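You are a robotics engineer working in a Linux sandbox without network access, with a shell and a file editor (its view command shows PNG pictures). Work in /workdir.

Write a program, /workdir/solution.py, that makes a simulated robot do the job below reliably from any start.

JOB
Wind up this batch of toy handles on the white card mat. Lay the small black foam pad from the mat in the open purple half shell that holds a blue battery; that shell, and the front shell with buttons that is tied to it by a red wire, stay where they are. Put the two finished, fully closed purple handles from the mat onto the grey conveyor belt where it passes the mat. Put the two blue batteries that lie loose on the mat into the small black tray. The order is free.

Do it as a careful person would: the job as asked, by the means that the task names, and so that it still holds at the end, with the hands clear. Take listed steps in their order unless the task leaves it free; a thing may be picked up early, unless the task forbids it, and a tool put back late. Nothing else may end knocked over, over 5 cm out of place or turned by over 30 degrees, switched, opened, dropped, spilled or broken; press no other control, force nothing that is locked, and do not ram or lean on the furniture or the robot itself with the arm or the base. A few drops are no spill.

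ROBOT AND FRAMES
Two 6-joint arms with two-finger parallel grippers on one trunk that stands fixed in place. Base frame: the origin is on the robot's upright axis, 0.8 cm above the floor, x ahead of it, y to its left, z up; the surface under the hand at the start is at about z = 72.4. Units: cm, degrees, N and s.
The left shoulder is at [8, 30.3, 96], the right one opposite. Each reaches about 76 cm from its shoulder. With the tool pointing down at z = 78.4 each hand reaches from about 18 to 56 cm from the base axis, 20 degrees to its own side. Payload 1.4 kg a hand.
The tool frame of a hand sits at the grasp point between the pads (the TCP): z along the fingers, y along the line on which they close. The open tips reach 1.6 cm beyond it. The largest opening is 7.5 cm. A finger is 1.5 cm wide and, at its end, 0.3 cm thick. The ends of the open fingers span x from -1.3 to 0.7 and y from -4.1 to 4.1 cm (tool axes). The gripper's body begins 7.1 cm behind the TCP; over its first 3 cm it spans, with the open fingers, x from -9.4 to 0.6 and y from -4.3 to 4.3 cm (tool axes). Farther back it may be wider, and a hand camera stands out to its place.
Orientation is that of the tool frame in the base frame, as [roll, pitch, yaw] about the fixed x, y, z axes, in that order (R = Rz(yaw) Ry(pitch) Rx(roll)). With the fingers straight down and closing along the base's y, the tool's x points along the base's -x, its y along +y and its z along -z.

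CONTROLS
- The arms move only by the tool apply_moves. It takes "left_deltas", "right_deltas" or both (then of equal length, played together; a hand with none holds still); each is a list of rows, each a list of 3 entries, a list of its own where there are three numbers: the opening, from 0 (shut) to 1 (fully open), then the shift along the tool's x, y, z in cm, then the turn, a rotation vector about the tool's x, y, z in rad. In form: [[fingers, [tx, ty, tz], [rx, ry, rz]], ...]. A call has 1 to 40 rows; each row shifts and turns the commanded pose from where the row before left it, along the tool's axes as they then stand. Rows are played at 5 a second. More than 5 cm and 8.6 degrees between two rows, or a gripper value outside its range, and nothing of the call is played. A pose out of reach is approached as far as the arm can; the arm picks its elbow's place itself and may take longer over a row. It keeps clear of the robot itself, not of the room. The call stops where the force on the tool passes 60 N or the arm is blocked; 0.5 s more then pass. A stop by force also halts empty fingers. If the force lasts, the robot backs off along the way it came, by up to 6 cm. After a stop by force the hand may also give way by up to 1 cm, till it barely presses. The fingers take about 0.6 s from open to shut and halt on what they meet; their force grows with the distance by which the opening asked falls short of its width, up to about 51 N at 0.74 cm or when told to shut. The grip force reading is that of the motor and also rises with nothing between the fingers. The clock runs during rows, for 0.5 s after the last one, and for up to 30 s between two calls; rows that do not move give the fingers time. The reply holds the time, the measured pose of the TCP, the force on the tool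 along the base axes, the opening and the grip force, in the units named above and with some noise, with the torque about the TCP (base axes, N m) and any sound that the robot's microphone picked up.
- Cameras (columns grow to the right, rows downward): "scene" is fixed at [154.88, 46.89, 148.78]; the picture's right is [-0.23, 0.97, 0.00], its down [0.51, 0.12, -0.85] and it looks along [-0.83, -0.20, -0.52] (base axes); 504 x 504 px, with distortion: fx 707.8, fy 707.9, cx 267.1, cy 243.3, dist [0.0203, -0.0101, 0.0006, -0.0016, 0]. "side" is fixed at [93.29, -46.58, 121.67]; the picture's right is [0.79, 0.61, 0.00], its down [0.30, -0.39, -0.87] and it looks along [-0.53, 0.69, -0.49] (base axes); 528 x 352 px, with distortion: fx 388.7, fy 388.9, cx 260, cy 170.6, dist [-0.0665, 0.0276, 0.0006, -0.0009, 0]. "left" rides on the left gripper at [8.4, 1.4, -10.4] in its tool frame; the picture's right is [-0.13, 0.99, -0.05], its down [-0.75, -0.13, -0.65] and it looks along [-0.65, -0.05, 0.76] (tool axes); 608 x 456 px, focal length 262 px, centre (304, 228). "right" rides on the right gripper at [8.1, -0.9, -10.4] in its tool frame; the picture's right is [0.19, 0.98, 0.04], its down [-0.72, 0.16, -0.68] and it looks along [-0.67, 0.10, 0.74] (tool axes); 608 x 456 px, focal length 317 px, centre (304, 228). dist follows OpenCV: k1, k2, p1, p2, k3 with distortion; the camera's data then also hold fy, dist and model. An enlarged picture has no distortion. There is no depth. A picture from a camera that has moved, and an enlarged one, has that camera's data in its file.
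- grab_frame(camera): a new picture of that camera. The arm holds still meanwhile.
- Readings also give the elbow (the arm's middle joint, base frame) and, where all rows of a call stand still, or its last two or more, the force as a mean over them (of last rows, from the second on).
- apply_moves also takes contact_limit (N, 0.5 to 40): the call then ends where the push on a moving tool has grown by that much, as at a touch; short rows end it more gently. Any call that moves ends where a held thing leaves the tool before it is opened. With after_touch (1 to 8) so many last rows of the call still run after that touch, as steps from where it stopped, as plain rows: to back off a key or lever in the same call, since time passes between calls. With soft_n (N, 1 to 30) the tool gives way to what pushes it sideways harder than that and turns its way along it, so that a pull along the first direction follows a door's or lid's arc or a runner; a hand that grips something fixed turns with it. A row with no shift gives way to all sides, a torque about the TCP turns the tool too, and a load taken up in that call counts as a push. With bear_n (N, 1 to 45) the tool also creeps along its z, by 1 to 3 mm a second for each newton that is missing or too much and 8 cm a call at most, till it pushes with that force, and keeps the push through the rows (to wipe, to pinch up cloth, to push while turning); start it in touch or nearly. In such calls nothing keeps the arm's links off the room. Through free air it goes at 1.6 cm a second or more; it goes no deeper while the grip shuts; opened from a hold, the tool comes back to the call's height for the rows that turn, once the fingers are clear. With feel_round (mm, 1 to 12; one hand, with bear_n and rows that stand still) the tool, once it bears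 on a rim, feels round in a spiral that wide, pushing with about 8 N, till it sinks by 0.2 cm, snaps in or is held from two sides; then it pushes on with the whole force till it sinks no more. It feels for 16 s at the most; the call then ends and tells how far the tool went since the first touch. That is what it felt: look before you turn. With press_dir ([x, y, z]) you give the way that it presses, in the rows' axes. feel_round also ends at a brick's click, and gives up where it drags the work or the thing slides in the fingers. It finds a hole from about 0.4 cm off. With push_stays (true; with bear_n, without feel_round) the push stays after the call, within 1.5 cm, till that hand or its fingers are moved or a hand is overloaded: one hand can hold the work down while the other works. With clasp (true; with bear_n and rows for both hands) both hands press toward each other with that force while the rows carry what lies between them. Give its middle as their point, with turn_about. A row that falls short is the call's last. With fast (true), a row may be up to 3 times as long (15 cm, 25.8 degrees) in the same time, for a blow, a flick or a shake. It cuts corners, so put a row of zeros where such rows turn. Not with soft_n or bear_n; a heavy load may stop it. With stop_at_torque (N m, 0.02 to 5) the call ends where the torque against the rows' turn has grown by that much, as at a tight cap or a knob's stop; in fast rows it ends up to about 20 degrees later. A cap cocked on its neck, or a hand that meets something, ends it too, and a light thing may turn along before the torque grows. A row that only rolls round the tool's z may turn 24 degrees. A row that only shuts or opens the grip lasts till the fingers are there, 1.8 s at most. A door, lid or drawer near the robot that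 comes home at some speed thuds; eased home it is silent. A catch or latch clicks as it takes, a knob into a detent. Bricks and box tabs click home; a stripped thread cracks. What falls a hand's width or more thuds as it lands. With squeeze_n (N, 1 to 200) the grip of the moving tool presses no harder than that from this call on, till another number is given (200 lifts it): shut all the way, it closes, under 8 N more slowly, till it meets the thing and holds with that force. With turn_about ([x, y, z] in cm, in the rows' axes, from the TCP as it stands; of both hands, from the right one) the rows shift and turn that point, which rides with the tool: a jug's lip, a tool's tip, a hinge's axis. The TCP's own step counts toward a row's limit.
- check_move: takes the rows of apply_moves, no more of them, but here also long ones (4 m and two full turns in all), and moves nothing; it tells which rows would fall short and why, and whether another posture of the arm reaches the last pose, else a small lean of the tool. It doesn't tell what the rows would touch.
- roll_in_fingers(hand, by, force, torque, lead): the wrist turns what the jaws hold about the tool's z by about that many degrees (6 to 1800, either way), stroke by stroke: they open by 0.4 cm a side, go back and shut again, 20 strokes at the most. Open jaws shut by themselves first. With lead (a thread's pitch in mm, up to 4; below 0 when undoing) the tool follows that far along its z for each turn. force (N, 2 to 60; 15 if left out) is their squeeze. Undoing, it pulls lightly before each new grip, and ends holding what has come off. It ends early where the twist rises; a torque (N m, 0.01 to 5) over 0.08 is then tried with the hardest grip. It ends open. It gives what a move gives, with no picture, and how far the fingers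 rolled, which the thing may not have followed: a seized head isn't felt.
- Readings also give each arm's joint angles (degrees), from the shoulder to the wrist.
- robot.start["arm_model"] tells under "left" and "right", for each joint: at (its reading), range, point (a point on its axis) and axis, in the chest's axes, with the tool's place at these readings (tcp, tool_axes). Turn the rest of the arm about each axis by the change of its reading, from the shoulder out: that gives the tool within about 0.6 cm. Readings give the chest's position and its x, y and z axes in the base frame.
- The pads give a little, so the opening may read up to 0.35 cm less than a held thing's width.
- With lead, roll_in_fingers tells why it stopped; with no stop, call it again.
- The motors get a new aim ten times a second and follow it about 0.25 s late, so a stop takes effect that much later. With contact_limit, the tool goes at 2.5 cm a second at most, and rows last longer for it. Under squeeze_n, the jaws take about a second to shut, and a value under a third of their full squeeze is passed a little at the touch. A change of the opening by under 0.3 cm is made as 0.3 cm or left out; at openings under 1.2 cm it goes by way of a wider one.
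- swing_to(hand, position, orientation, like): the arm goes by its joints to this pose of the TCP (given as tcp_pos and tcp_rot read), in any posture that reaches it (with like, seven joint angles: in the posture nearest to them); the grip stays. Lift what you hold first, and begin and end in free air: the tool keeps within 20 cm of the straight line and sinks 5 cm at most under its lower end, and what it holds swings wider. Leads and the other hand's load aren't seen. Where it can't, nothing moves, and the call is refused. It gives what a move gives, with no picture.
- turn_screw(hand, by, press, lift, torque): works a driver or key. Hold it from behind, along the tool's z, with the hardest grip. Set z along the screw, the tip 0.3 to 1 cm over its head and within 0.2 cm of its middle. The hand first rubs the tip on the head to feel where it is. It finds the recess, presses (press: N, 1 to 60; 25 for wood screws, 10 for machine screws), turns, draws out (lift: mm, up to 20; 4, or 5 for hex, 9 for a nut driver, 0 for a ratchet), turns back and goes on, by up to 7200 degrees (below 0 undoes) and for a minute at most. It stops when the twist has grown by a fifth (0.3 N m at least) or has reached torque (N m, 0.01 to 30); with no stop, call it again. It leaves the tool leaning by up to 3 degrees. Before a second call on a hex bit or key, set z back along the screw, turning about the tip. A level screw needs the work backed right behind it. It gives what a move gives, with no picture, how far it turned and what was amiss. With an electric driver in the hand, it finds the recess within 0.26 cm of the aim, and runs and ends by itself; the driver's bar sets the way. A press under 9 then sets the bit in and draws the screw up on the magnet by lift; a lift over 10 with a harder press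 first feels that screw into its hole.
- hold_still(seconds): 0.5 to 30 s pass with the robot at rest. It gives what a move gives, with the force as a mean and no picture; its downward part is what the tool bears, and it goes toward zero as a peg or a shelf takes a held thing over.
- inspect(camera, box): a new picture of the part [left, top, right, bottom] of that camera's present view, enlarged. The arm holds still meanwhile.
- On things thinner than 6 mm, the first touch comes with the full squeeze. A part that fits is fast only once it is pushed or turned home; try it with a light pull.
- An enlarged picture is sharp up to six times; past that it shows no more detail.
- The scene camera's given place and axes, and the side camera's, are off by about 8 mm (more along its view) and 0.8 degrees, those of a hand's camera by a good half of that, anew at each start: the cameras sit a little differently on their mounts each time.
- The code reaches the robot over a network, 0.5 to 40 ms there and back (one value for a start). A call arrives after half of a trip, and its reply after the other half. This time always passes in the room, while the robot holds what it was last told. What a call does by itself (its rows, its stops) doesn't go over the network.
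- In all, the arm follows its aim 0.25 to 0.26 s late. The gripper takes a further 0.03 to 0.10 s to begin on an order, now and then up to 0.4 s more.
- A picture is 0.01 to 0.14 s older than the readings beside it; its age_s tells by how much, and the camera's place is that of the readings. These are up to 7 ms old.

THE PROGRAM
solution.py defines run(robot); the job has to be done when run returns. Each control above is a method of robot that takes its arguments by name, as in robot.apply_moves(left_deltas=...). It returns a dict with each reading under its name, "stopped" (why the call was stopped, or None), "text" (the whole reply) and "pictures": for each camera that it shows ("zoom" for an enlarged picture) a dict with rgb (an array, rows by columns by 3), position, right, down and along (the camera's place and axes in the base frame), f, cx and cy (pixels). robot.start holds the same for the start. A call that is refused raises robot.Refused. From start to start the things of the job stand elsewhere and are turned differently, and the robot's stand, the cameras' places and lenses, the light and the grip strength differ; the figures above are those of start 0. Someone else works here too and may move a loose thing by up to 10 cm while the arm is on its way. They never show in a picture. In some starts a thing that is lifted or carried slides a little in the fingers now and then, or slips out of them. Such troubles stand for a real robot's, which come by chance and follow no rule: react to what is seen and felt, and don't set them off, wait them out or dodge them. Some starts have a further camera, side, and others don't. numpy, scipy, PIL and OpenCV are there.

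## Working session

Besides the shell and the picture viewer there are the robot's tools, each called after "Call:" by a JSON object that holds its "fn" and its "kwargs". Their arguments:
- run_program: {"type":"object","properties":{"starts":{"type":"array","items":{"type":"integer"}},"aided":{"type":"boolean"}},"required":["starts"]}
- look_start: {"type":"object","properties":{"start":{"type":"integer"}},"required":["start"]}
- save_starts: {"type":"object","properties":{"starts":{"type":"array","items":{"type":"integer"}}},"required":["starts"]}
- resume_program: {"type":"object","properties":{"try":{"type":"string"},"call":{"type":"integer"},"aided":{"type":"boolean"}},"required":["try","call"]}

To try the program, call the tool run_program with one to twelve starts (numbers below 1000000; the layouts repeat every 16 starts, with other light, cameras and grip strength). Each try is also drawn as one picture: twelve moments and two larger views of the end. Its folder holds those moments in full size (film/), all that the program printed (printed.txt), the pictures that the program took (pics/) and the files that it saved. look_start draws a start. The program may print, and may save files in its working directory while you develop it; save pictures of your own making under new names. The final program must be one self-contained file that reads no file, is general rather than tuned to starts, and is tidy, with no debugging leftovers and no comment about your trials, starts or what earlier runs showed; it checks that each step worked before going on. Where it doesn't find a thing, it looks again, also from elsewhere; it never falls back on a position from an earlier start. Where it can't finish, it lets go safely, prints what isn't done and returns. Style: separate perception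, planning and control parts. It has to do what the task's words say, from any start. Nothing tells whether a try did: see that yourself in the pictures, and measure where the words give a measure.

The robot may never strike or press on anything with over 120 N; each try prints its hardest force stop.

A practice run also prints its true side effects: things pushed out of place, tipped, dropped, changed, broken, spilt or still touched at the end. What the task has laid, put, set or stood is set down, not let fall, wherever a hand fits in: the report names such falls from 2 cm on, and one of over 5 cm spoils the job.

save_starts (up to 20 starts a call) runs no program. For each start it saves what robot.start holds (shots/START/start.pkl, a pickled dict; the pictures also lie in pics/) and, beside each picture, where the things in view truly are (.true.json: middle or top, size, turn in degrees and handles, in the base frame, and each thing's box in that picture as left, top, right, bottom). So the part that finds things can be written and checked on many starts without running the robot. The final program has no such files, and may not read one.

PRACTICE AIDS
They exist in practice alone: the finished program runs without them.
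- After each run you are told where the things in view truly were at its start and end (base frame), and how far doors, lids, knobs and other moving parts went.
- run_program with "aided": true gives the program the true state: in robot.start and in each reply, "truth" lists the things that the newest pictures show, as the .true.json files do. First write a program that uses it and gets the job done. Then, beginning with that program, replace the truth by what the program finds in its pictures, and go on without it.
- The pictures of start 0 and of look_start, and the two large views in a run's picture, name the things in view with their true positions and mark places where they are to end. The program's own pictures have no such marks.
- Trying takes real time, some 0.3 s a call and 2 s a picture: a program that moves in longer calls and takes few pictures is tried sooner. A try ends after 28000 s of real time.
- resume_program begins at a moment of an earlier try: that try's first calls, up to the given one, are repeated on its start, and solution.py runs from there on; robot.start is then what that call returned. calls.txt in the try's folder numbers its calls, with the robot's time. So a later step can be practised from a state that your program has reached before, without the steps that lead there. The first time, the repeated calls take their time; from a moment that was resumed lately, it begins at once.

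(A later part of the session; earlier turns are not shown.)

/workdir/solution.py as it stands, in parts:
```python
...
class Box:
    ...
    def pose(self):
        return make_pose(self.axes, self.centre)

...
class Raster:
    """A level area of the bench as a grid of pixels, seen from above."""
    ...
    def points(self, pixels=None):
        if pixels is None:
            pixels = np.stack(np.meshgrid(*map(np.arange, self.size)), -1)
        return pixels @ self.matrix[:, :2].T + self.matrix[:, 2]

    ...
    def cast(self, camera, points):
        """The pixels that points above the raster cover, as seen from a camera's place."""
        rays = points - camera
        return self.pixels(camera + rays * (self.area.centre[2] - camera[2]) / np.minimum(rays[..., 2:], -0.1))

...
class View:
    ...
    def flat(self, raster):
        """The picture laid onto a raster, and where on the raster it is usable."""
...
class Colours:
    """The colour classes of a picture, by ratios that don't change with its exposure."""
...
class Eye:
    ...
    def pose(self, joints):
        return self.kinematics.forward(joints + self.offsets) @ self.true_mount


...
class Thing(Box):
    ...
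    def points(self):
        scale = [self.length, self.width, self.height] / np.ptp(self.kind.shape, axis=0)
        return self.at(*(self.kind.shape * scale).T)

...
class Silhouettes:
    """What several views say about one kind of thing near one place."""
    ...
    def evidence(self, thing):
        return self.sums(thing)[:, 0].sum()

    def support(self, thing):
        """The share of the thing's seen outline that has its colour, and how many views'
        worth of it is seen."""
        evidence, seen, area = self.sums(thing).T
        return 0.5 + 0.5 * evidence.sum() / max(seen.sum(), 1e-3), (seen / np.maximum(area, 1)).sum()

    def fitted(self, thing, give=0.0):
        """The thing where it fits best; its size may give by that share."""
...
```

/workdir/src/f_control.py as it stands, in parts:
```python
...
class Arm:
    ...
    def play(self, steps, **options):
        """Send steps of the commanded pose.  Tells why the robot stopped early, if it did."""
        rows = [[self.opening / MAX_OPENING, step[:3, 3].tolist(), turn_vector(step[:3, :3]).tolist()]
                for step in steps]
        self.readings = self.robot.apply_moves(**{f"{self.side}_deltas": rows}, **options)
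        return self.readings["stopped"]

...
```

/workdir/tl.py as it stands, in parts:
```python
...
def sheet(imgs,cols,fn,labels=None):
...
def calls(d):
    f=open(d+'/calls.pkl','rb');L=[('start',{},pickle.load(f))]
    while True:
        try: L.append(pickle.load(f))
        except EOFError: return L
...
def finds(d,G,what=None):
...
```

```bash
cd /workdir && ls runs | tail -9 && grep -n "0.6 else\|0.02, 6" src/d_things.py; grep -v "sight\| open " runs/014_start23/dbg.txt | cut -c1-150 | head -110
```

```text
013_start4
014_start17
014_start21
014_start22
014_start23
014_start24
014_start25
014_start30
014_start35
268:        return shell if holds and shown.support(shell)[0] > 0.6 else None
278:        bars = list(self.candidates(HANDLE, raster, evidence, zone.distance(points) < 0, 0.02, 6))
  #1 l p1.5 [49.67 29.74 99.01] err [ 1.41 -0.02 -6.7 ] Fz -2.6 w 7.49 pl -0.61 sag 2.0
  #2 r p1.5 [ 39.89 -30.3   99.01] err [-0.03 -0.04  0.02] Fz -2.4 w 7.49 pl 0.64 sag -0.01
  #3 l p3.0 [ 26.93  44.66 106.07] err [-0.97 -0.32 -2.48] Fz 1.9 w 7.49 pl -0.54 sag 2.0
  #4 r p3.0 [ 26.92 -44.66 106.07] err [ 0.21  0.17 -0.03] Fz 2.2 w 7.49 pl 0.6 sag 0.01
  #6 l p3.0 [ 26.93  44.66 106.07] err [-0.69 -0.04 -2.88] Fz -2.9 w 7.49 pl -0.54 sag 2.0
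  #7 r p3.0 [ 26.92 -44.66 106.07] err [ 0.02 -0.07 -0.02] Fz 3.4 w 7.49 pl 0.6 sag 0.02
  #18 l p3.0 [ 29.52  48.85 100.01] err [-0.44 -0.05 -2.41] Fz -0.4 w 7.49 pl -0.54 sag 2.0
adjust [36.18 51.68 83.23] 37.3 [126]
  #20 l p3.0 [29.   58.92 98.23] err [-0.25 -0.01 -2.54] Fz -3.9 w 7.49 pl -0.52 sag 2.0
  #22 l p3.0 [30.05 58.43 98.23] err [ 0.03  0.22 -3.07] Fz 0.8 w 7.49 pl -0.54 sag 2.0
  #24 l p3.0 [37.71 49.33 98.23] err [ 0.1   0.01 -2.52] Fz 1.0 w 7.49 pl -0.56 sag 2.0
  #26 l p3.0 [44.46 40.77 98.23] err [ 0.01  0.03 -2.46] Fz 2.5 w 7.49 pl -0.57 sag 2.0
  #28 l p3.0 [45.79 37.67 98.23] err [-0.32  0.05 -2.77] Fz -3.0 w 7.49 pl -0.56 sag 2.0
  #30 l p3.0 [49.83 32.49 98.23] err [ 0.07  0.13 -2.43] Fz 1.9 w 7.49 pl -0.57 sag 2.0
adjust [35.58 51.51 83.49] 37.2 [120, 141, 111, 94, 54, 34]
adjust [35.58 51.5  83.49] 37.2 [119, 143, 110, 94, 57, 35]
shell? 0.89 [ 1.94 -0.14  0.  ]
shell? 0.4 [3.94 0.37 0.  ]
shell? 0.26 [4.05 0.85 0.  ]
laid pad -0.8 -2.45
LAYOUT ha[-18.5, -15.2] ha[-13.6, 14.5] fr[-8.5, -0.1] op[-3.9, -0.4] ba[-24.8, -9.1] ba[-22.7, 7.3] tr[-38.5, 11.3] fo[9.5, -5.2] [  0.   -19.12  -0.
PLAN battery left a4>4 b-24 open3.1 m15 @-2.3,0.5,12 c4.4 lift7.5 [58.9  39.13 83.49] [53.99 13.24 83.59]
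  #32 l p3.0 [58.23 38.98 90.39] err [ 0.02 -0.29 -2.04] Fz 1.5 w 3.15 pl -0.59 sag 2.0
track battery 0.95 0.89 [ 0.63 -0.01  0.  ] 0
  #34 l p0.8 [58.8  39.34 87.43] err [-0.23 -0.2  -1.09] Fz -0.7 w 3.15 pl -0.37 sag 2.0
track battery 0.82 0.78 [0.38 0.03 0.  ] 0
  #36 l p0.4 [59.01 39.65 86.16] err [ 0.12 -0.39 -0.78] Fz 1.1 w 3.15 pl -0.37 sag 2.0
  #37 l p0.4 [59.01 39.65 85.23] err [ 0.16 -0.33  0.05] Fz 3.3 w 3.15 pl -0.37 sag 1.96
  #38 l p0.4 [59.01 39.65 85.14] err [ 0.16 -0.31  0.15] Fz 5.4 w 3.15 pl -0.37 sag 1.87
  #39 l p0.4 [59.01 39.65 85.14] err [ 0.17 -0.29  0.12] Fz 4.7 w 3.12 pl -0.37 sag 1.8
  #40 shut w 1.41 15.5 [58.69 39.88 85.18]
  #41 l p0.8 [58.5  38.76 92.89] err [-0.47  0.45 -2.39] Fz -2.1 w 1.41 pl 0.12 sag 2.0
  #42 l p2.0 [53.61 13.63 92.89] err [-0.44  0.49 -1.83] Fz -2.5 w 1.41 pl 0.1 sag 2.0
track tray 0.91 0.94 [0.15 0.24 0.  ] -2
  #44 l p0.8 [53.28 13.56 87.49] err [-0.    0.17 -1.84] Fz 1.4 w 1.41 pl 0.11 sag 2.0
  #46 l p0.4 [53.28 13.56 85.49] err [ 0.05  0.14 -0.29] Fz 9.5 w 1.41 pl -0.05 sag 2.0
  #47 l p0.4 [53.28 13.56 85.06] err [0.04 0.11 0.12] Fz 9.0 w 1.41 pl -0.01 sag 1.95
  #49 l p0.4 [53.5  13.84 90.49] err [-0.06  0.21 -2.07] Fz -1.7 w 1.9 pl 0.16 sag 2.0
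track battery 0.97 1.0 [-0.35  0.31  0.  ] 2
PLAN battery left a0>0 b-8 open3.1 m15 @2.9,0.0,36 c1.9 lift3.0 [45.3  29.67 83.49] [50.78 17.51 83.59]
  #51 l p3.0 [45.15 29.72 90.28] err [-0.06 -0.16 -2.24] Fz 1.2 w 3.12 pl 0.13 sag 2.0
track battery 0.93 1.0 [-0.01 -0.02  0.  ] 0
  #53 l p0.8 [45.17 29.73 87.32] err [ 0.08  0.13 -1.87] Fz 1.5 w 3.12 pl 0.11 sag 2.0
track battery 0.74 1.0 [0.04 0.03 0.  ] 0
  #55 l p0.4 [45.12 29.71 85.26] err [ 0.15  0.04 -0.25] Fz 10.4 w 3.12 pl 0.15 sag 2.0
  #56 shut w 1.44 14.1 [45.26 29.61 85.01]
  #57 l p0.8 [45.15 29.72 88.28] err [-0.44 -0.   -2.42] Fz -2.3 w 1.44 pl 0.22 sag 2.0
  #58 l p2.0 [50.63 17.55 88.28] err [-0.84  0.66 -2.06] Fz -0.7 w 1.44 pl 0.22 sag 2.0
track tray 0.56 0.38 [-2.38  1.13  0.  ] 0
  #60 l p2.0 [45.15 29.72 88.28] err [ 0.04 -0.22 -2.84] Fz -0.1 w 1.44 pl 0.24 sag 2.0
  #62 l p0.4 [45.12 29.71 90.28] err [ 0.13 -0.08 -2.6 ] Fz -2.3 w 1.94 pl 0.24 sag 2.0
  #63 l p3.0 [24.95 55.74 98.49] err [ 0.17 -0.23 -2.76] Fz -1.7 w 1.94 pl 0.23 sag 2.0
  #65 l p3.0 [25.71 54.89 98.49] err [-0.12  0.01 -2.76] Fz 1.2 w 1.94 pl 0.23 sag 2.0
  #67 l p3.0 [33.71 45.98 98.49] err [-0.43 -0.03 -2.41] Fz 0.5 w 1.94 pl 0.23 sag 2.0
  #69 l p3.0 [41.32 37.5  98.49] err [-0.22 -0.11 -2.35] Fz -2.3 w 1.94 pl 0.23 sag 2.0
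  #71 l p3.0 [43.09 34.43 98.49] err [ 0.12  0.01 -2.15] Fz 0.2 w 1.94 pl 0.23 sag 2.0
  #73 l p3.0 [47.58 29.05 98.49] err [-0.09  0.17 -2.13] Fz -2.7 w 1.94 pl 0.23 sag 2.0
  #75 l p3.0 [ 26.93  44.66 106.07] err [ 0.17 -0.17 -2.59] Fz 2.3 w 1.94 pl 0.23 sag 2.0
shell? 0.89 [ 1.51 -0.17  0.  ]
shell? 0.23 [3.69 0.33 0.  ]
shell? 0.28 [3.72 0.66 0.  ]
laid pad -0.79 -3.1
LAYOUT ha[-18.4, -15.2] ha[-13.6, 14.4] fr[-8.5, -0.2] op[-3.8, -0.9] ba[-44.6, 13.1]* ba[-23.1, 7.3] tr[-42.8, 12.8] fo[9.5, -5.3] [  0.   -19.12  -0
PLAN battery left a0>0 b-16 open3.1 m16 @2.8,-0.5,24 c3.0 lift3.0 [45.6  29.39 83.49] [53.22 13.54 83.59]
  #86 l p3.0 [45.31 29.49 90.29] err [-0.12  0.05 -2.18] Fz 1.6 w 3.12 pl 0.24 sag 2.0
track battery 0.9 1.0 [-0.06  0.04  0.  ] 0
  #88 l p0.8 [45.35 29.43 87.32] err [ 0.07  0.09 -2.03] Fz 1.7 w 3.12 pl 0.24 sag 2.0
track battery 0.68 1.0 [0.04 0.02 0.  ] 0
  #90 l p3.0 [30.75 60.55 98.49] err [-0.2  -0.14 -2.33] Fz -2.0 w 3.12 pl 0.25 sag 2.0
  #92 l p3.0 [31.47 59.74 98.49] err [-0.14 -0.17 -2.75] Fz -0.1 w 3.12 pl 0.25 sag 2.0
  #94 l p3.0 [39.12 51.23 98.49] err [-0.13  0.1  -2.06] Fz -4.2 w 3.12 pl 0.25 sag 2.0
  #96 l p3.0 [46.53 43.16 98.49] err [-0.1   0.1  -1.95] Fz 0.2 w 3.12 pl 0.25 sag 2.0
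  #98 l p3.0 [46.97 39.81 98.49] err [-0.08 -0.06 -2.16] Fz 0.7 w 3.12 pl 0.25 sag 2.0
  #100 l p3.0 [50.93 34.72 98.49] err [ 0.   -0.16 -2.  ] Fz -2.8 w 3.12 pl 0.25 sag 2.0
  #102 l p3.0 [ 26.93  44.66 106.07] err [ 0.   -0.12 -2.61] Fz 1.9 w 3.12 pl 0.25 sag 2.0
shell? 0.89 [ 1.8 -0.1  0. ]
shell? 0.25 [3.55 0.76 0.  ]
shell? 0.24 [4.03 0.8  0.  ]
laid pad -0.82 -2.7
LAYOUT ha[-18.3, -15.2] ha[-13.6, 14.4] fr[-8.5, -0.1] op[-3.8, -0.7] ba[-44.6, 13.1]* ba[-23.2, 7.3] tr[-43.2, 12.7] fo[9.5, -5.3] [  0.   -19.12  -0
PLAN handle left a20>27 b8 open5.2 m5 @16.0,7.7,-15 c5.2 lift2.5 [59.12 48.09 83.49] [45.18 81.36 83.19]
  #113 l p3.0 [57.32 46.84 91.22] err [ 0.05  0.08 -1.56] Fz 0.6 w 5.24 pl 0.22 sag 2.0
track handle 0.98 1.0 [-0.1   0.02  0.  ] 0
  #115 l p0.8 [57.79 47.02 89.79] err [-0.16 -0.07 -1.83] Fz -1.1 w 5.24 pl 0.21 sag 2.0
track handle 0.97 1.0 [ 0.09 -0.02  0.  ] 0
  #117 l p0.4 [58.29 47.35 87.06] err [-0.03  0.02 -0.93] Fz 1.4 w 5.24 pl 0.21 sag 2.0
  #118 shut w 3.57 31.1 [58.41 47.55 86.04]
  #119 l p0.8 [58.88 47.77 88.72] err [-0.14 -0.09 -2.06] Fz -0.7 w 3.57 pl 0.21 sag 2.0
  #120 l p2.0 [44.66 80.82 88.67] err [-0.27 -0.19 -2.03] Fz 0.1 w 3.57 pl 0.21 sag 2.0
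  #122 l p0.8 [44.81 81.02 87.87] err [ 0.06 -0.28 -1.61] Fz -0.8 w 3.57 pl 0.21 sag 2.0
  #124 l p0.4 [44.81 81.02 85.87] err [ 0.1  -0.14  0.25] Fz 7.4 w 3.57 pl 0.21 sag 1.86
  #125 l p0.4 [44.81 81.02 85.87] err [ 0.08 -0.15  0.2 ] Fz 6.1 w 3.57 pl 0.21 sag 1.75
  #129 l p0.4 [42.52 79.91 90.87] err [ 0.4   0.1  -3.29] Fz 0.2 w 4.98 pl 0.35 sag 2.0
track handle 0.99 0.99 [-0.33  0.41  0.  ] 3
PLAN handle left a16>30 b-8 open5.3 m7 @-4.6,7.0,0 c2.9 lift3.5 [33.9  31.75 83.49] [58.08 65.4  83.19]
  #131 l p3.0 [32.6  30.69 91.07] err [-0.52  0.19 -2.66] Fz 1.0 w 5.24 pl 0.35 sag 2.0
track handle 0.97 1.0 [ 0.12 -0.14  0.  ] 1
  #133 l p0.8 [32.92 31.13 89.65] err [-0.21  0.14 -2.45] Fz -2.6 w 5.24 pl 0.34 sag 2.0
track handle 0.8 1.0 [-0.1   0.21  0.  ] 0
  #135 l p0.4 [33.17 31.37 86.59] err [-0.27 -0.16 -0.92] Fz 17.4 w 5.24 pl 0.37 sag 2.0
  #136 shut w 3.61 31.1 [32.58 30.9  85.47]
  #137 l p0.8 [33.64 31.67 89.57] err [-0.28  0.17 -2.49] Fz -2.4 w 3.61 pl 0.41 sag 2.0
  #138 l p2.0 [57.67 65.21 89.49] err [-0.14 -0.35 -1.72] Fz -1.6 w 3.61 pl 0.43 sag 2.0
  #140 None ['heard: click, click']
  #140 l p0.8 [57.67 65.21 87.69] err [0.67 0.33 0.19] Fz 1.8 w 3.61 pl 0.44 sag 1.86
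  #142 None ['heard: click']
  #142 l p0.4 [57.67 65.21 87.54] err [1.12 0.91 0.44] Fz 2.8 w 3.61 pl 0.44 sag 1.59
  #143 l p0.4 [57.67 65.21 87.54] err [0.72 0.45 0.42] Fz 2.6 w 3.61 pl 0.43 sag 1.35
  #144 None ['heard: click']
  #144 l p0.4 [57.67 65.21 87.54] err [0.5  0.53 0.37] Fz 4.9 w 3.61 pl 0.43 sag 1.14
```

View /workdir/runs/014_start23/film.png

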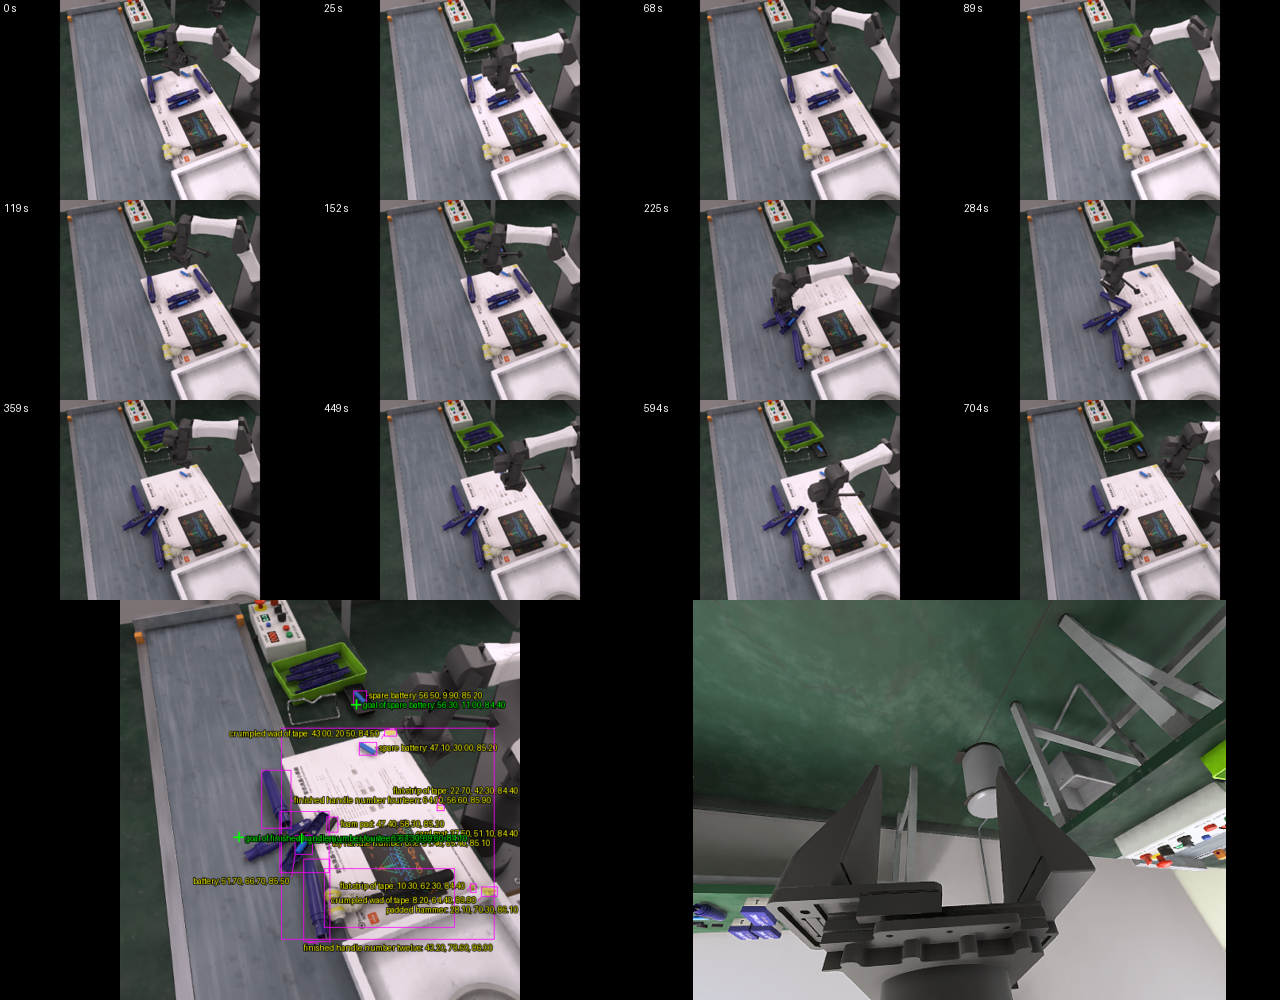

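```bash
cd /workdir && python - <<'E'
from tl import *
L=calls('runs/014_start23')
print({k:v for k,v in L[0][2].items() if k.startswith('left') })
for n in (1,):
    print(L[n][0],np.array([[r[0],*r[1],*r[2]] for r in L[n][1]['left_deltas']]));print(L[n][2]['text'][:1500]);print(L[n][2].keys())
import re,collections
C=collections.Counter()
for d in sorted(glob.glob('runs/01[234]*')):
    for n,(a,k,r) in enumerate(calls(d)):
        if a=='apply_moves':
            for l in r['text'].split('\n'):
                if not re.match(r'(left_|right_|clock|chest)',l): C[(re.sub(r'[-\d.]+','N',l)[:200], d[5:]+f'#{n}' if 'short' in l or 'reach' in l or 'not' in l else '')]+=1
for k,v in C.items(): print(v,k)
E
```

```text
{'left_tcp_pos': [49.67, 29.74, 88.09], 'left_tcp_rot': [-179.7, -0.3, 179.5], 'left_contact_force': [0.0, 0.7, -0.1], 'left_ft_torque': [-0.01, -0.02, 0.04], 'left_width': 7.49, 'left_gripper_force': 0.1, 'left_joint angles': [0.3, 52.5, 0.0, 51.2, 76.6, 89.8, -0.2], 'left_elbow': [29.0, 29.88, 112.1]}
apply_moves [[ 1.    0.09 -0.   -0.08  0.    0.01 -0.  ]
 [ 1.    0.26 -0.01 -1.47 -0.    0.    0.  ]
 [ 1.    0.26 -0.01 -1.47 -0.    0.    0.  ]
 [ 1.    0.26 -0.01 -1.47 -0.    0.    0.  ]
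 [ 1.    0.26 -0.01 -1.47 -0.    0.    0.  ]
 [ 1.    0.26 -0.01 -1.47 -0.    0.    0.  ]
 [ 1.    0.26 -0.01 -1.47 -0.    0.    0.  ]
 [ 1.    0.13 -0.   -0.73 -0.    0.    0.  ]
 [ 1.   -0.   -0.    0.   -0.    0.    0.  ]]
clock: 1.6
left_tcp_pos: [51.08, 29.72, 92.31]
left_tcp_rot: [-179.7, 4.2, 179.5]
left_contact_force: [4.1, -0.5, -2.6]
left_ft_torque: [0.0, -0.68, 0.05]
left_width: 7.49
left_gripper_force: 0.1
left_joint angles: [0.2, 52.4, 0.0, 41.1, 82.4, 89.7, -0.2]
left_elbow: [28.91, 29.9, 112.1]
left hand out of reach, approached as far as the arm can: row 5 (row 5: joint 4 at its end (1 is at the shoulder); short by 0.7 cm and 0.0 degrees)
right_tcp_pos: [39.89, -30.32, 88.49]
right_tcp_rot: [-179.6, 0.5, -180.0]
right_contact_force: [-1.0, -0.3, -0.5]
right_ft_torque: [0.01, 0.01, -0.01]
right_width: 7.49
right_gripper_force: 0.1
right_joint angles: [-0.3, 26.7, 0.0, 93.2, 59.5, 90.4, -0.3]
right_elbow: [19.9, -30.11, 119.6]
left joints allow a turn about the tool's z of: [120.0, -120.0]
chest position: [-0.01, -0.0, 96.01]
chest axes: [[1.0, 0.0, 0.0], [0.0, 1.0, 0.0], [0.0, 0.0, 1.0]]
dict_keys(['stopped', 'text', 'clock', 'left_tcp_pos', 'left_tcp_rot', 'left_contact_force', 'left_ft_torque', 'left_width', 'left_gripper_force', 'left_joint angles', 'left_elbow', 'left hand out of reach, approached as far as the arm can', 'right_tcp_pos', 'right_tcp_rot', 'right_contact_force', 'right_ft_torque', 'right_width', 'right_gripper_force', 'right_joint angles', 'right_elbow', "left joints allow a turn about the tool's z of", 'chest position', 'chest axes', 'truth', 'pictures'])
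1304 ("left joints allow a turn about the tool's z of: [N, N]", '')
579 ("right joints allow a turn about the tool's z of: [N, N]", '')
1 ('left hand out of reach, approached as far as the arm can: row N (row N: joint N at its end (N is at the shoulder); short by N cm and N degrees)', '014_start23#1')
3 ('heard: click, click', '')
4 ('heard: click', '')
```

```bash
cd /workdir; for s in 30 22 35 24 25; do echo == $s; grep "LAYOUT\|PLAN\|track\|heard" runs/014_start$s/dbg.txt | cut -c1-150 | uniq | head -$([ $s = 35 ] && echo 34 || echo 17); done
```

```text
== 30
LAYOUT ha[-7.9, 14.9] ha[-15.1, -12.9] fr[-7.9, 0.8] op[-3.1, 0.2] ba[-19.7, 7.6] ba[-17.1, -4.0] tr[-34.2, 0.5] fo[10.1, -4.5] [  0.   -17.89  -0.2 ]
PLAN battery left a-0>-0 b-24 open3.1 m12 @-2.9,0.0,-36 c3.1 lift3.0 [52.51 10.39 82.8 ] [46.85 -7.15 82.9 ]
track battery 0.91 1.0 [ 0.   -0.04  0.  ] 0
track battery 0.7 1.0 [-0.03  0.03  0.  ] 0
LAYOUT ha[-15.2, -12.8] ha[-7.9, 14.9] fr[-7.9, 0.8] op[-3.1, -0.1] ba[-19.7, 7.6] ba[-17.1, -4.0] tr[-34.3, 0.6] fo[10.1, -4.4] [  0.   -17.89  -0.2 
PLAN battery left a-0>-0 b-24 open3.1 m12 @-2.9,-0.0,-36 c3.1 lift3.0 [52.51 10.38 82.8 ] [46.82 -7.16 82.9 ]
track battery 0.92 1.0 [-0.02  0.01  0.  ] 0
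track battery 0.71 1.0 [-0.05  0.    0.  ] 0
LAYOUT ha[-7.4, 14.9] ha[-15.1, -12.9] fr[-7.9, 0.8] op[-3.1, 0.4] ba[-17.1, -4.0] ba[-19.7, 7.6] tr[-34.2, 0.6] fo[10.1, -4.5] [ -0.   -17.89  -0.2 ]
PLAN handle left a-24>-31 b0 open5.2 m8 @13.5,5.3,-0 c6.1 lift2.5 [61.11 13.33 82.8 ] [68.67 42.8  82.5 ]
track handle 0.98 0.97 [0.34 0.07 0.  ] 0
track handle 0.98 0.96 [-0.01 -0.01  0.  ] 0
track handle 0.79 0.95 [-0.21  0.04  0.  ] 3
PLAN handle left a-20>-34 b8 open5.3 m8 @-11.3,5.4,-0 c3.8 lift3.5 [32.72 18.11 82.8 ] [70.88 18.14 82.5 ]
track handle 0.77 0.94 [0.33 0.02 0.  ] -1
track handle 0.77 0.97 [-0.06  0.01  0.  ] 0
track handle 0.88 0.97 [0.27 0.71 0.  ] -1
== 22
LAYOUT ha[-18.3, -13.5] ha[-14.5, 13.3] fr[-7.2, 0.3] op[-2.7, -0.2] ba[-20.4, 1.9] ba[-18.2, -7.9] tr[-32.7, -1.9] fo[9.9, -4.3] [  0.   -17.42  -0.2
PLAN battery right a4>4 b-16 open3.0 m9 @-2.8,-0.0,36 c3.0 lift3.0 [53.75 -6.37 80.99] [ 46.33 -21.59  81.09]
track battery 0.97 1.0 [0.12 0.03 0.  ] -1
track battery 0.97 1.0 [ 0.01 -0.03  0.  ] 0
track tray 0.98 0.75 [ 0.92 -0.25  0.  ] -6
track battery 0.92 1.0 [-0.23 -0.03  0.  ] 0
PLAN battery right a-0>-0 b-8 open3.1 m17 @2.2,0.0,24 c1.1 lift3.0 [44.18 -9.48 80.99] [ 52.31 -21.5   81.09]
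track battery 0.92 1.0 [0.06 0.04 0.  ] 0
track battery 0.82 1.0 [-0.04  0.01  0.  ] 0
track tray 0.92 0.69 [-0.64  0.22  0.  ] 5
track battery 1.0 1.0 [ 0.23 -0.14  0.  ] 0
PLAN handle right a20>41 b0 open5.0 m6 @-16.8,6.8,0 c5.5 lift2.5 [59.33 -5.94 80.99] [69.93 -3.55 80.69]
track handle 0.97 1.0 [-0.36  0.06  0.  ] 0
track handle 0.97 0.99 [-0.14 -0.02  0.  ] 0
track handle 0.85 0.97 [ 0.16 -0.98  0.  ] 2
LAYOUT ha[-16.6, -25.0] ha[-14.5, 13.3] fr[-7.2, 0.2] op[-2.7, -0.3] ba[-32.9, -0.1]* ba[-32.9, -4.5]* tr[-32.7, -1.9] fo[10.0, -4.3] [ -0.   -17.42  
PLAN none
== 35
LAYOUT ha[-7.9, 13.2] ha[-14.3, -13.0] fr[-6.6, 0.2] op[-2.5, 0.0] ba[-14.1, 4.3] ba[-19.9, 4.8] tr[-29.2, -2.4] fo[9.1, -3.8] [ -0.   -16.12  -0.2 ]
PLAN battery left a-0>-0 b0 open2.9 m16 @-2.6,-0.0,36 c2.6 lift3.0 [34.22  8.22 71.11] [38.14 -6.99 71.21]
track battery 0.9 1.0 [0.11 0.01 0.  ] 0
track battery 0.8 1.0 [-0.02  0.    0.  ] 1
track tray 0.95 0.57 [-0.04 -0.06  0.  ] -1
track battery 0.99 0.98 [0.15 0.14 0.  ] -1
PLAN battery left a-0>-0 b-16 open2.9 m10 @2.1,0.0,24 c1.5 lift3.0 [33.64  2.39 71.11] [42.81 -7.01 71.21]
track battery 0.83 1.0 [ 0.14 -0.    0.  ] 0
track battery 0.51 1.0 [-0.06  0.01  0.  ] 0
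LAYOUT ha[-8.0, 13.1] ha[-14.4, -13.0] fr[-6.5, 0.2] op[-2.5, 0.1] ba[-29.2, 0.4]* ba[-19.9, 4.8] tr[-29.4, -2.5] fo[9.0, -3.8] [ -0.   -16.12  -0.2 ]
PLAN battery left a0>0 b-8 open2.9 m8 @1.6,0.0,12 c1.3 lift3.0 [33.65  2.39 71.11] [42.42 -6.84 71.21]
track battery 0.94 1.0 [0.02 0.   0.  ] 0
track battery 0.84 1.0 [ 0.01 -0.    0.  ] 0
track tray 0.89 0.6 [0.21 0.33 0.  ] -11
track battery 1.0 1.0 [ 0.03 -0.13  0.  ] 4
PLAN handle left a12>12 b0 open4.7 m7 @-9.6,6.6,0 c1.4 lift2.5 [51.51  7.73 71.11] [61.49 12.58 70.81]
track handle 0.78 0.97 [ 0.16 -0.03  0.  ] -1
track handle 0.99 0.99 [ 0.36 -0.03  0.  ] 0
track handle 0.91 0.99 [-0.23  1.33  0.  ] 5
PLAN handle left a8>8 b0 open4.8 m7 @11.5,6.7,0 c1.2 lift3.0 [25.44 14.39 71.11] [61.39 33.61 70.81]
track handle 0.99 0.71 [-0.18 -0.09  0.  ] 1
track handle 0.99 0.82 [0.24 0.01 0.  ] 0
  #152 None ['heard: click, click']
  #153 None ['heard: click, click']
track handle 0.64 0.72 [-1.12  2.41  0.  ] 17
LAYOUT ha[-9.8, -21.5]* ha[10.9, -19.0]* fr[-6.5, 0.3] op[-2.5, -0.1] ba[-29.2, -4.2] ba[-29.2, 0.4] fo[7.6, -4.8] [  0.   -15.87  -0.2 ]
PLAN foam pad left a0>0 b0 open2.8 m35 @-4.1,0.0,-0 c1.6 lift4.0 [43.56 29.79 71.11] [34.67 19.24 72.03]
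track pad 0.0 [-0.17  0.66  0.  ]
LAYOUT ha[-9.8, -21.5]* ha[10.7, -19.0]* fr[-6.6, 0.5] op[-2.5, -0.2] ba[-29.2, -4.3] ba[-29.2, 0.4] fo[7.6, -4.8] [ -0.   -16.12  -0.2 ]
PLAN foam pad left a0>0 b0 open3.0 m36 @-4.2,0.0,-0 c1.8 lift4.0 [43.57 29.82 71.11] [34.69 19.21 72.04]
track pad 0.0 [-0.19  0.65  0.  ]
LAYOUT ha[-9.9, -21.5]* ha[10.6, -17.8]* fr[-6.7, 0.6] op[-2.5, -0.0] ba[-29.2, -4.3] ba[-29.2, 0.4] fo[7.6, -4.9] [  0.   -15.87  -0.2 ]
PLAN foam pad left a0>0 b0 open3.0 m35 @-4.1,-0.0,-0 c1.6 lift4.0 [43.58 29.82 71.11] [34.59 19.21 72.02]
track pad 0.0 [-0.19  0.65  0.  ]
== 24
LAYOUT ha[-13.7, 13.4] ha[-18.0, -13.2] fr[-7.5, 0.3] op[-2.9, -0.2] ba[-16.7, -6.3] ba[-12.6, 1.6] tr[-33.7, 7.6] fo[9.9, -4.8] [  0.   -18.17  -0.2 
PLAN battery left a4>4 b-8 open3.1 m16 @-2.9,-0.0,36 c2.7 lift3.0 [48.21  6.73 82.76] [ 32.48 -11.33  82.86]
track battery 0.95 1.0 [ 0.08 -0.02  0.  ] -1
track battery 0.88 1.0 [ 0.07 -0.01  0.  ] 1
track tray 0.93 0.59 [ 0.4  -0.27  0.  ] -2
track battery 0.97 0.99 [ 0.31 -0.27  0.  ] 1
PLAN battery left a8>8 b0 open3.1 m11 @2.9,-0.0,36 c2.3 lift3.0 [40.02 10.34 82.76] [ 38.64 -11.22  82.86]
track battery 0.97 1.0 [-0.13 -0.01  0.  ] 0
track battery 0.96 1.0 [0. 0. 0.] 0
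track tray 0.92 0.47 [-0.35 -0.01  0.  ] -2
track battery 1.0 0.95 [-0.   -0.35  0.  ] -3
PLAN handle left a-16>-23 b-16 open5.1 m7 @-10.8,5.3,0 c4.0 lift2.5 [55.15  5.83 82.76] [64.58 13.43 82.46]
track handle 1.0 0.9 [0.7  0.45 0.  ] 1
track handle 1.0 0.91 [0.44 0.09 0.  ] 0
track handle 0.84 0.89 [0.33 0.43 0.  ] 3
PLAN handle left a-16>-23 b0 open5.1 m10 @13.0,6.9,0 c2.3 lift3.5 [28.37  8.48 82.76] [65.57 37.25 82.46]
track handle 0.99 0.91 [0.28 0.12 0.  ] -1
== 25
LAYOUT ha[-11.5, -13.7] ha[-13.8, 14.2] fr[-7.5, 0.4] op[-3.0, -0.5] ba[-19.0, -5.2] ba[-15.3, 4.2] tr[-32.9, -1.2] fo[9.9, -4.8] [  0.   -18.46  -0.2
PLAN battery left a8>8 b-8 open3.1 m12 @-2.9,0.0,36 c3.1 lift3.0 [48.18  4.42 83.69] [40.82 -9.5  83.79]
track battery 0.91 1.0 [-0.06 -0.01  0.  ] 0
track battery 0.89 1.0 [-0.09 -0.01  0.  ] 0
track tray 0.98 0.66 [ 0.2  -0.54  0.  ] 1
track battery 1.0 1.0 [-0.72 -0.02  0.  ] -3
PLAN battery right a-0>-0 b-16 open3.1 m15 @2.3,-0.0,24 c1.3 lift3.0 [38.91  8.47 83.69] [46.27 -9.64 83.79]
track battery 0.92 1.0 [0.15 0.02 0.  ] 0
track battery 0.89 1.0 [-0.08 -0.04  0.  ] 0
track tray 0.89 0.68 [-0.04  0.54  0.  ] -3
track battery 0.96 1.0 [-0.18 -0.19  0.  ] -2
PLAN handle left a-20>-27 b0 open5.1 m8 @15.4,5.3,0 c5.0 lift2.5 [56.95 11.7  83.69] [68.21 38.07 83.39]
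track handle 1.0 0.93 [0.31 0.05 0.  ] 0
track handle 0.99 0.91 [0.06 0.   0.  ] 0
track handle 0.98 0.9 [-0.03  0.24  0.  ] 2
PLAN handle left a16>30 b-16 open5.2 m6 @-6.6,6.9,0 c3.2 lift3.5 [29.04 10.37 83.69] [68.72 16.03 83.39]
track handle 0.99 0.82 [ 0.34 -0.11  0.  ] 1
```

```bash
cd /workdir && export OMP_NUM_THREADS=1 OPENBLAS_NUM_THREADS=1 && cat > tk.py <<'E'
# tk.py KIND N PATS... : re-run tracking on recorded pictures, show the N worst
import sys,time;from tl import *
import solution as G
G.DBG=lambda *a: None
kind,N=sys.argv[1],int(sys.argv[2]);R=[]
for pat in sys.argv[3:]:
  for d in sorted(glob.glob(f'runs/{pat}*')):
    seenp=set()
    for r in finds(d,G,'track'):
        if not r.thing.kind.name.startswith(kind): continue
        key=tuple(np.round(r.views[0].pose[:3,3]/1.5))
        if key in seenp: continue
        seenp.add(key)
        S=G.Silhouettes(r.views,r.white,r.thing,r.things);f=S.fitted(r.thing);sh,seen=S.support(f)
        v=r.views[0];ra=G.Raster(S.raster.area,300/S.raster.area.width);rgb,ok=v.flat(ra)
        ev=cv2.resize(np.float32(r.thing.kind.evidence(G.Colours(*v.flat(S.raster),r.white))),ra.size)
        a=u8(255*(np.clip(rgb,0,255)/255)**.7);b=u8(np.dstack([127+127*ev*ok]*3))
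        for I in(a,b):
            for t,c in((r.thing,(255,0,0)),(f,(0,255,0))): cv2.polylines(I,[cv2.convexHull(ra.cast(v.pose[:3,3],t.points()).astype(np.int32))],True,c,1)
        R.append((sh,f"{d[5:8]}_{d.split('start')[1]}#{r.n} {sh:.2f}",np.hstack([a,b])))
R.sort(key=lambda x:x[0]);print(np.array([x[0] for x in R]));R=R[:N]
sheet([x[2] for x in R],max(1,1450//R[0][2].shape[1]),'view/s.png',[x[1] for x in R])
E
python tk.py batt 12 012 013 014
```

```text
[0.51 0.68 0.7  0.74 0.78 0.8  0.81 0.81 0.82 0.82 0.82 0.83 0.84 0.86 0.87 0.87 0.88 0.89 0.89 0.89 0.9  0.9  0.9  0.9  0.9  0.9  0.91 0.91 0.91 0.92 0.92 0.92 0.92 0.92 0.92 0.92 0.93 0.93 0.93
 0.93 0.93 0.93 0.94 0.94 0.94 0.94 0.94 0.94 0.94 0.94 0.94 0.95 0.95 0.95 0.95 0.95 0.95 0.96 0.96 0.96 0.96 0.96 0.96 0.97 0.97 0.97 0.97 0.97 0.97 0.97 0.98 0.99 0.99 0.99 0.99 1.   1.   1.
 1.   1.   1.   1.   1.   1.   1.  ]
```

View /workdir/view/s.png

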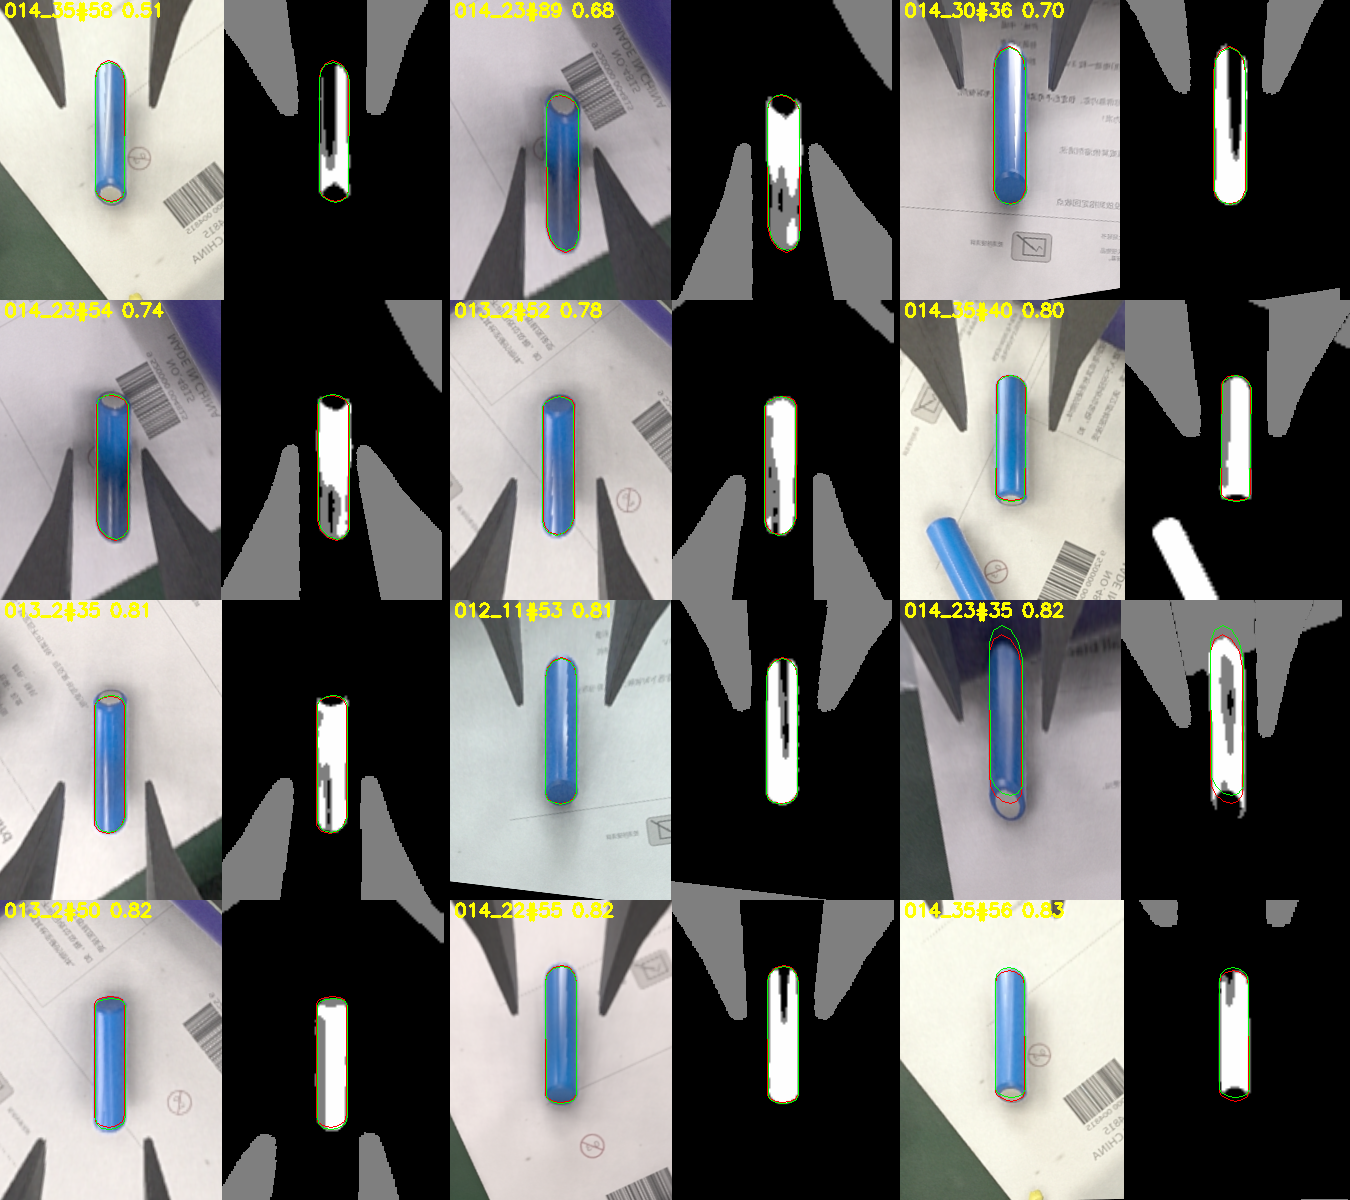

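```bash
cd /workdir && export OMP_NUM_THREADS=1 OPENBLAS_NUM_THREADS=1 && python tk.py handle 12 012 013 014 && cp view/s.png view/s1.png && python tk.py tray 9 012 013 014_start[13] 014_start2[1245]
```

```text
[0.   0.58 0.59 0.62 0.64 0.64 0.74 0.77 0.77 0.78 0.79 0.8  0.84 0.85 0.85 0.88 0.88 0.89 0.91 0.95 0.95 0.96 0.96 0.96 0.97 0.97 0.97 0.97 0.97 0.97 0.98 0.98 0.98 0.98 0.98 0.98 0.98 0.98 0.98
 0.98 0.98 0.98 0.98 0.98 0.98 0.98 0.98 0.98 0.98 0.98 0.99 0.99 0.99 0.99 0.99 0.99 0.99 0.99 0.99 0.99 0.99 0.99 0.99 0.99 0.99 0.99 0.99 0.99 0.99 0.99 0.99 0.99 0.99 1.   1.   1.   1.   1.
 1.   1.   1.   1.   1.   1.  ]
[0.78 0.84 0.86 0.87 0.88 0.89 0.89 0.9  0.91 0.92 0.92 0.92 0.92 0.93 0.93 0.94 0.95 0.95 0.96 0.96 0.97 0.98 0.98 0.99]
```

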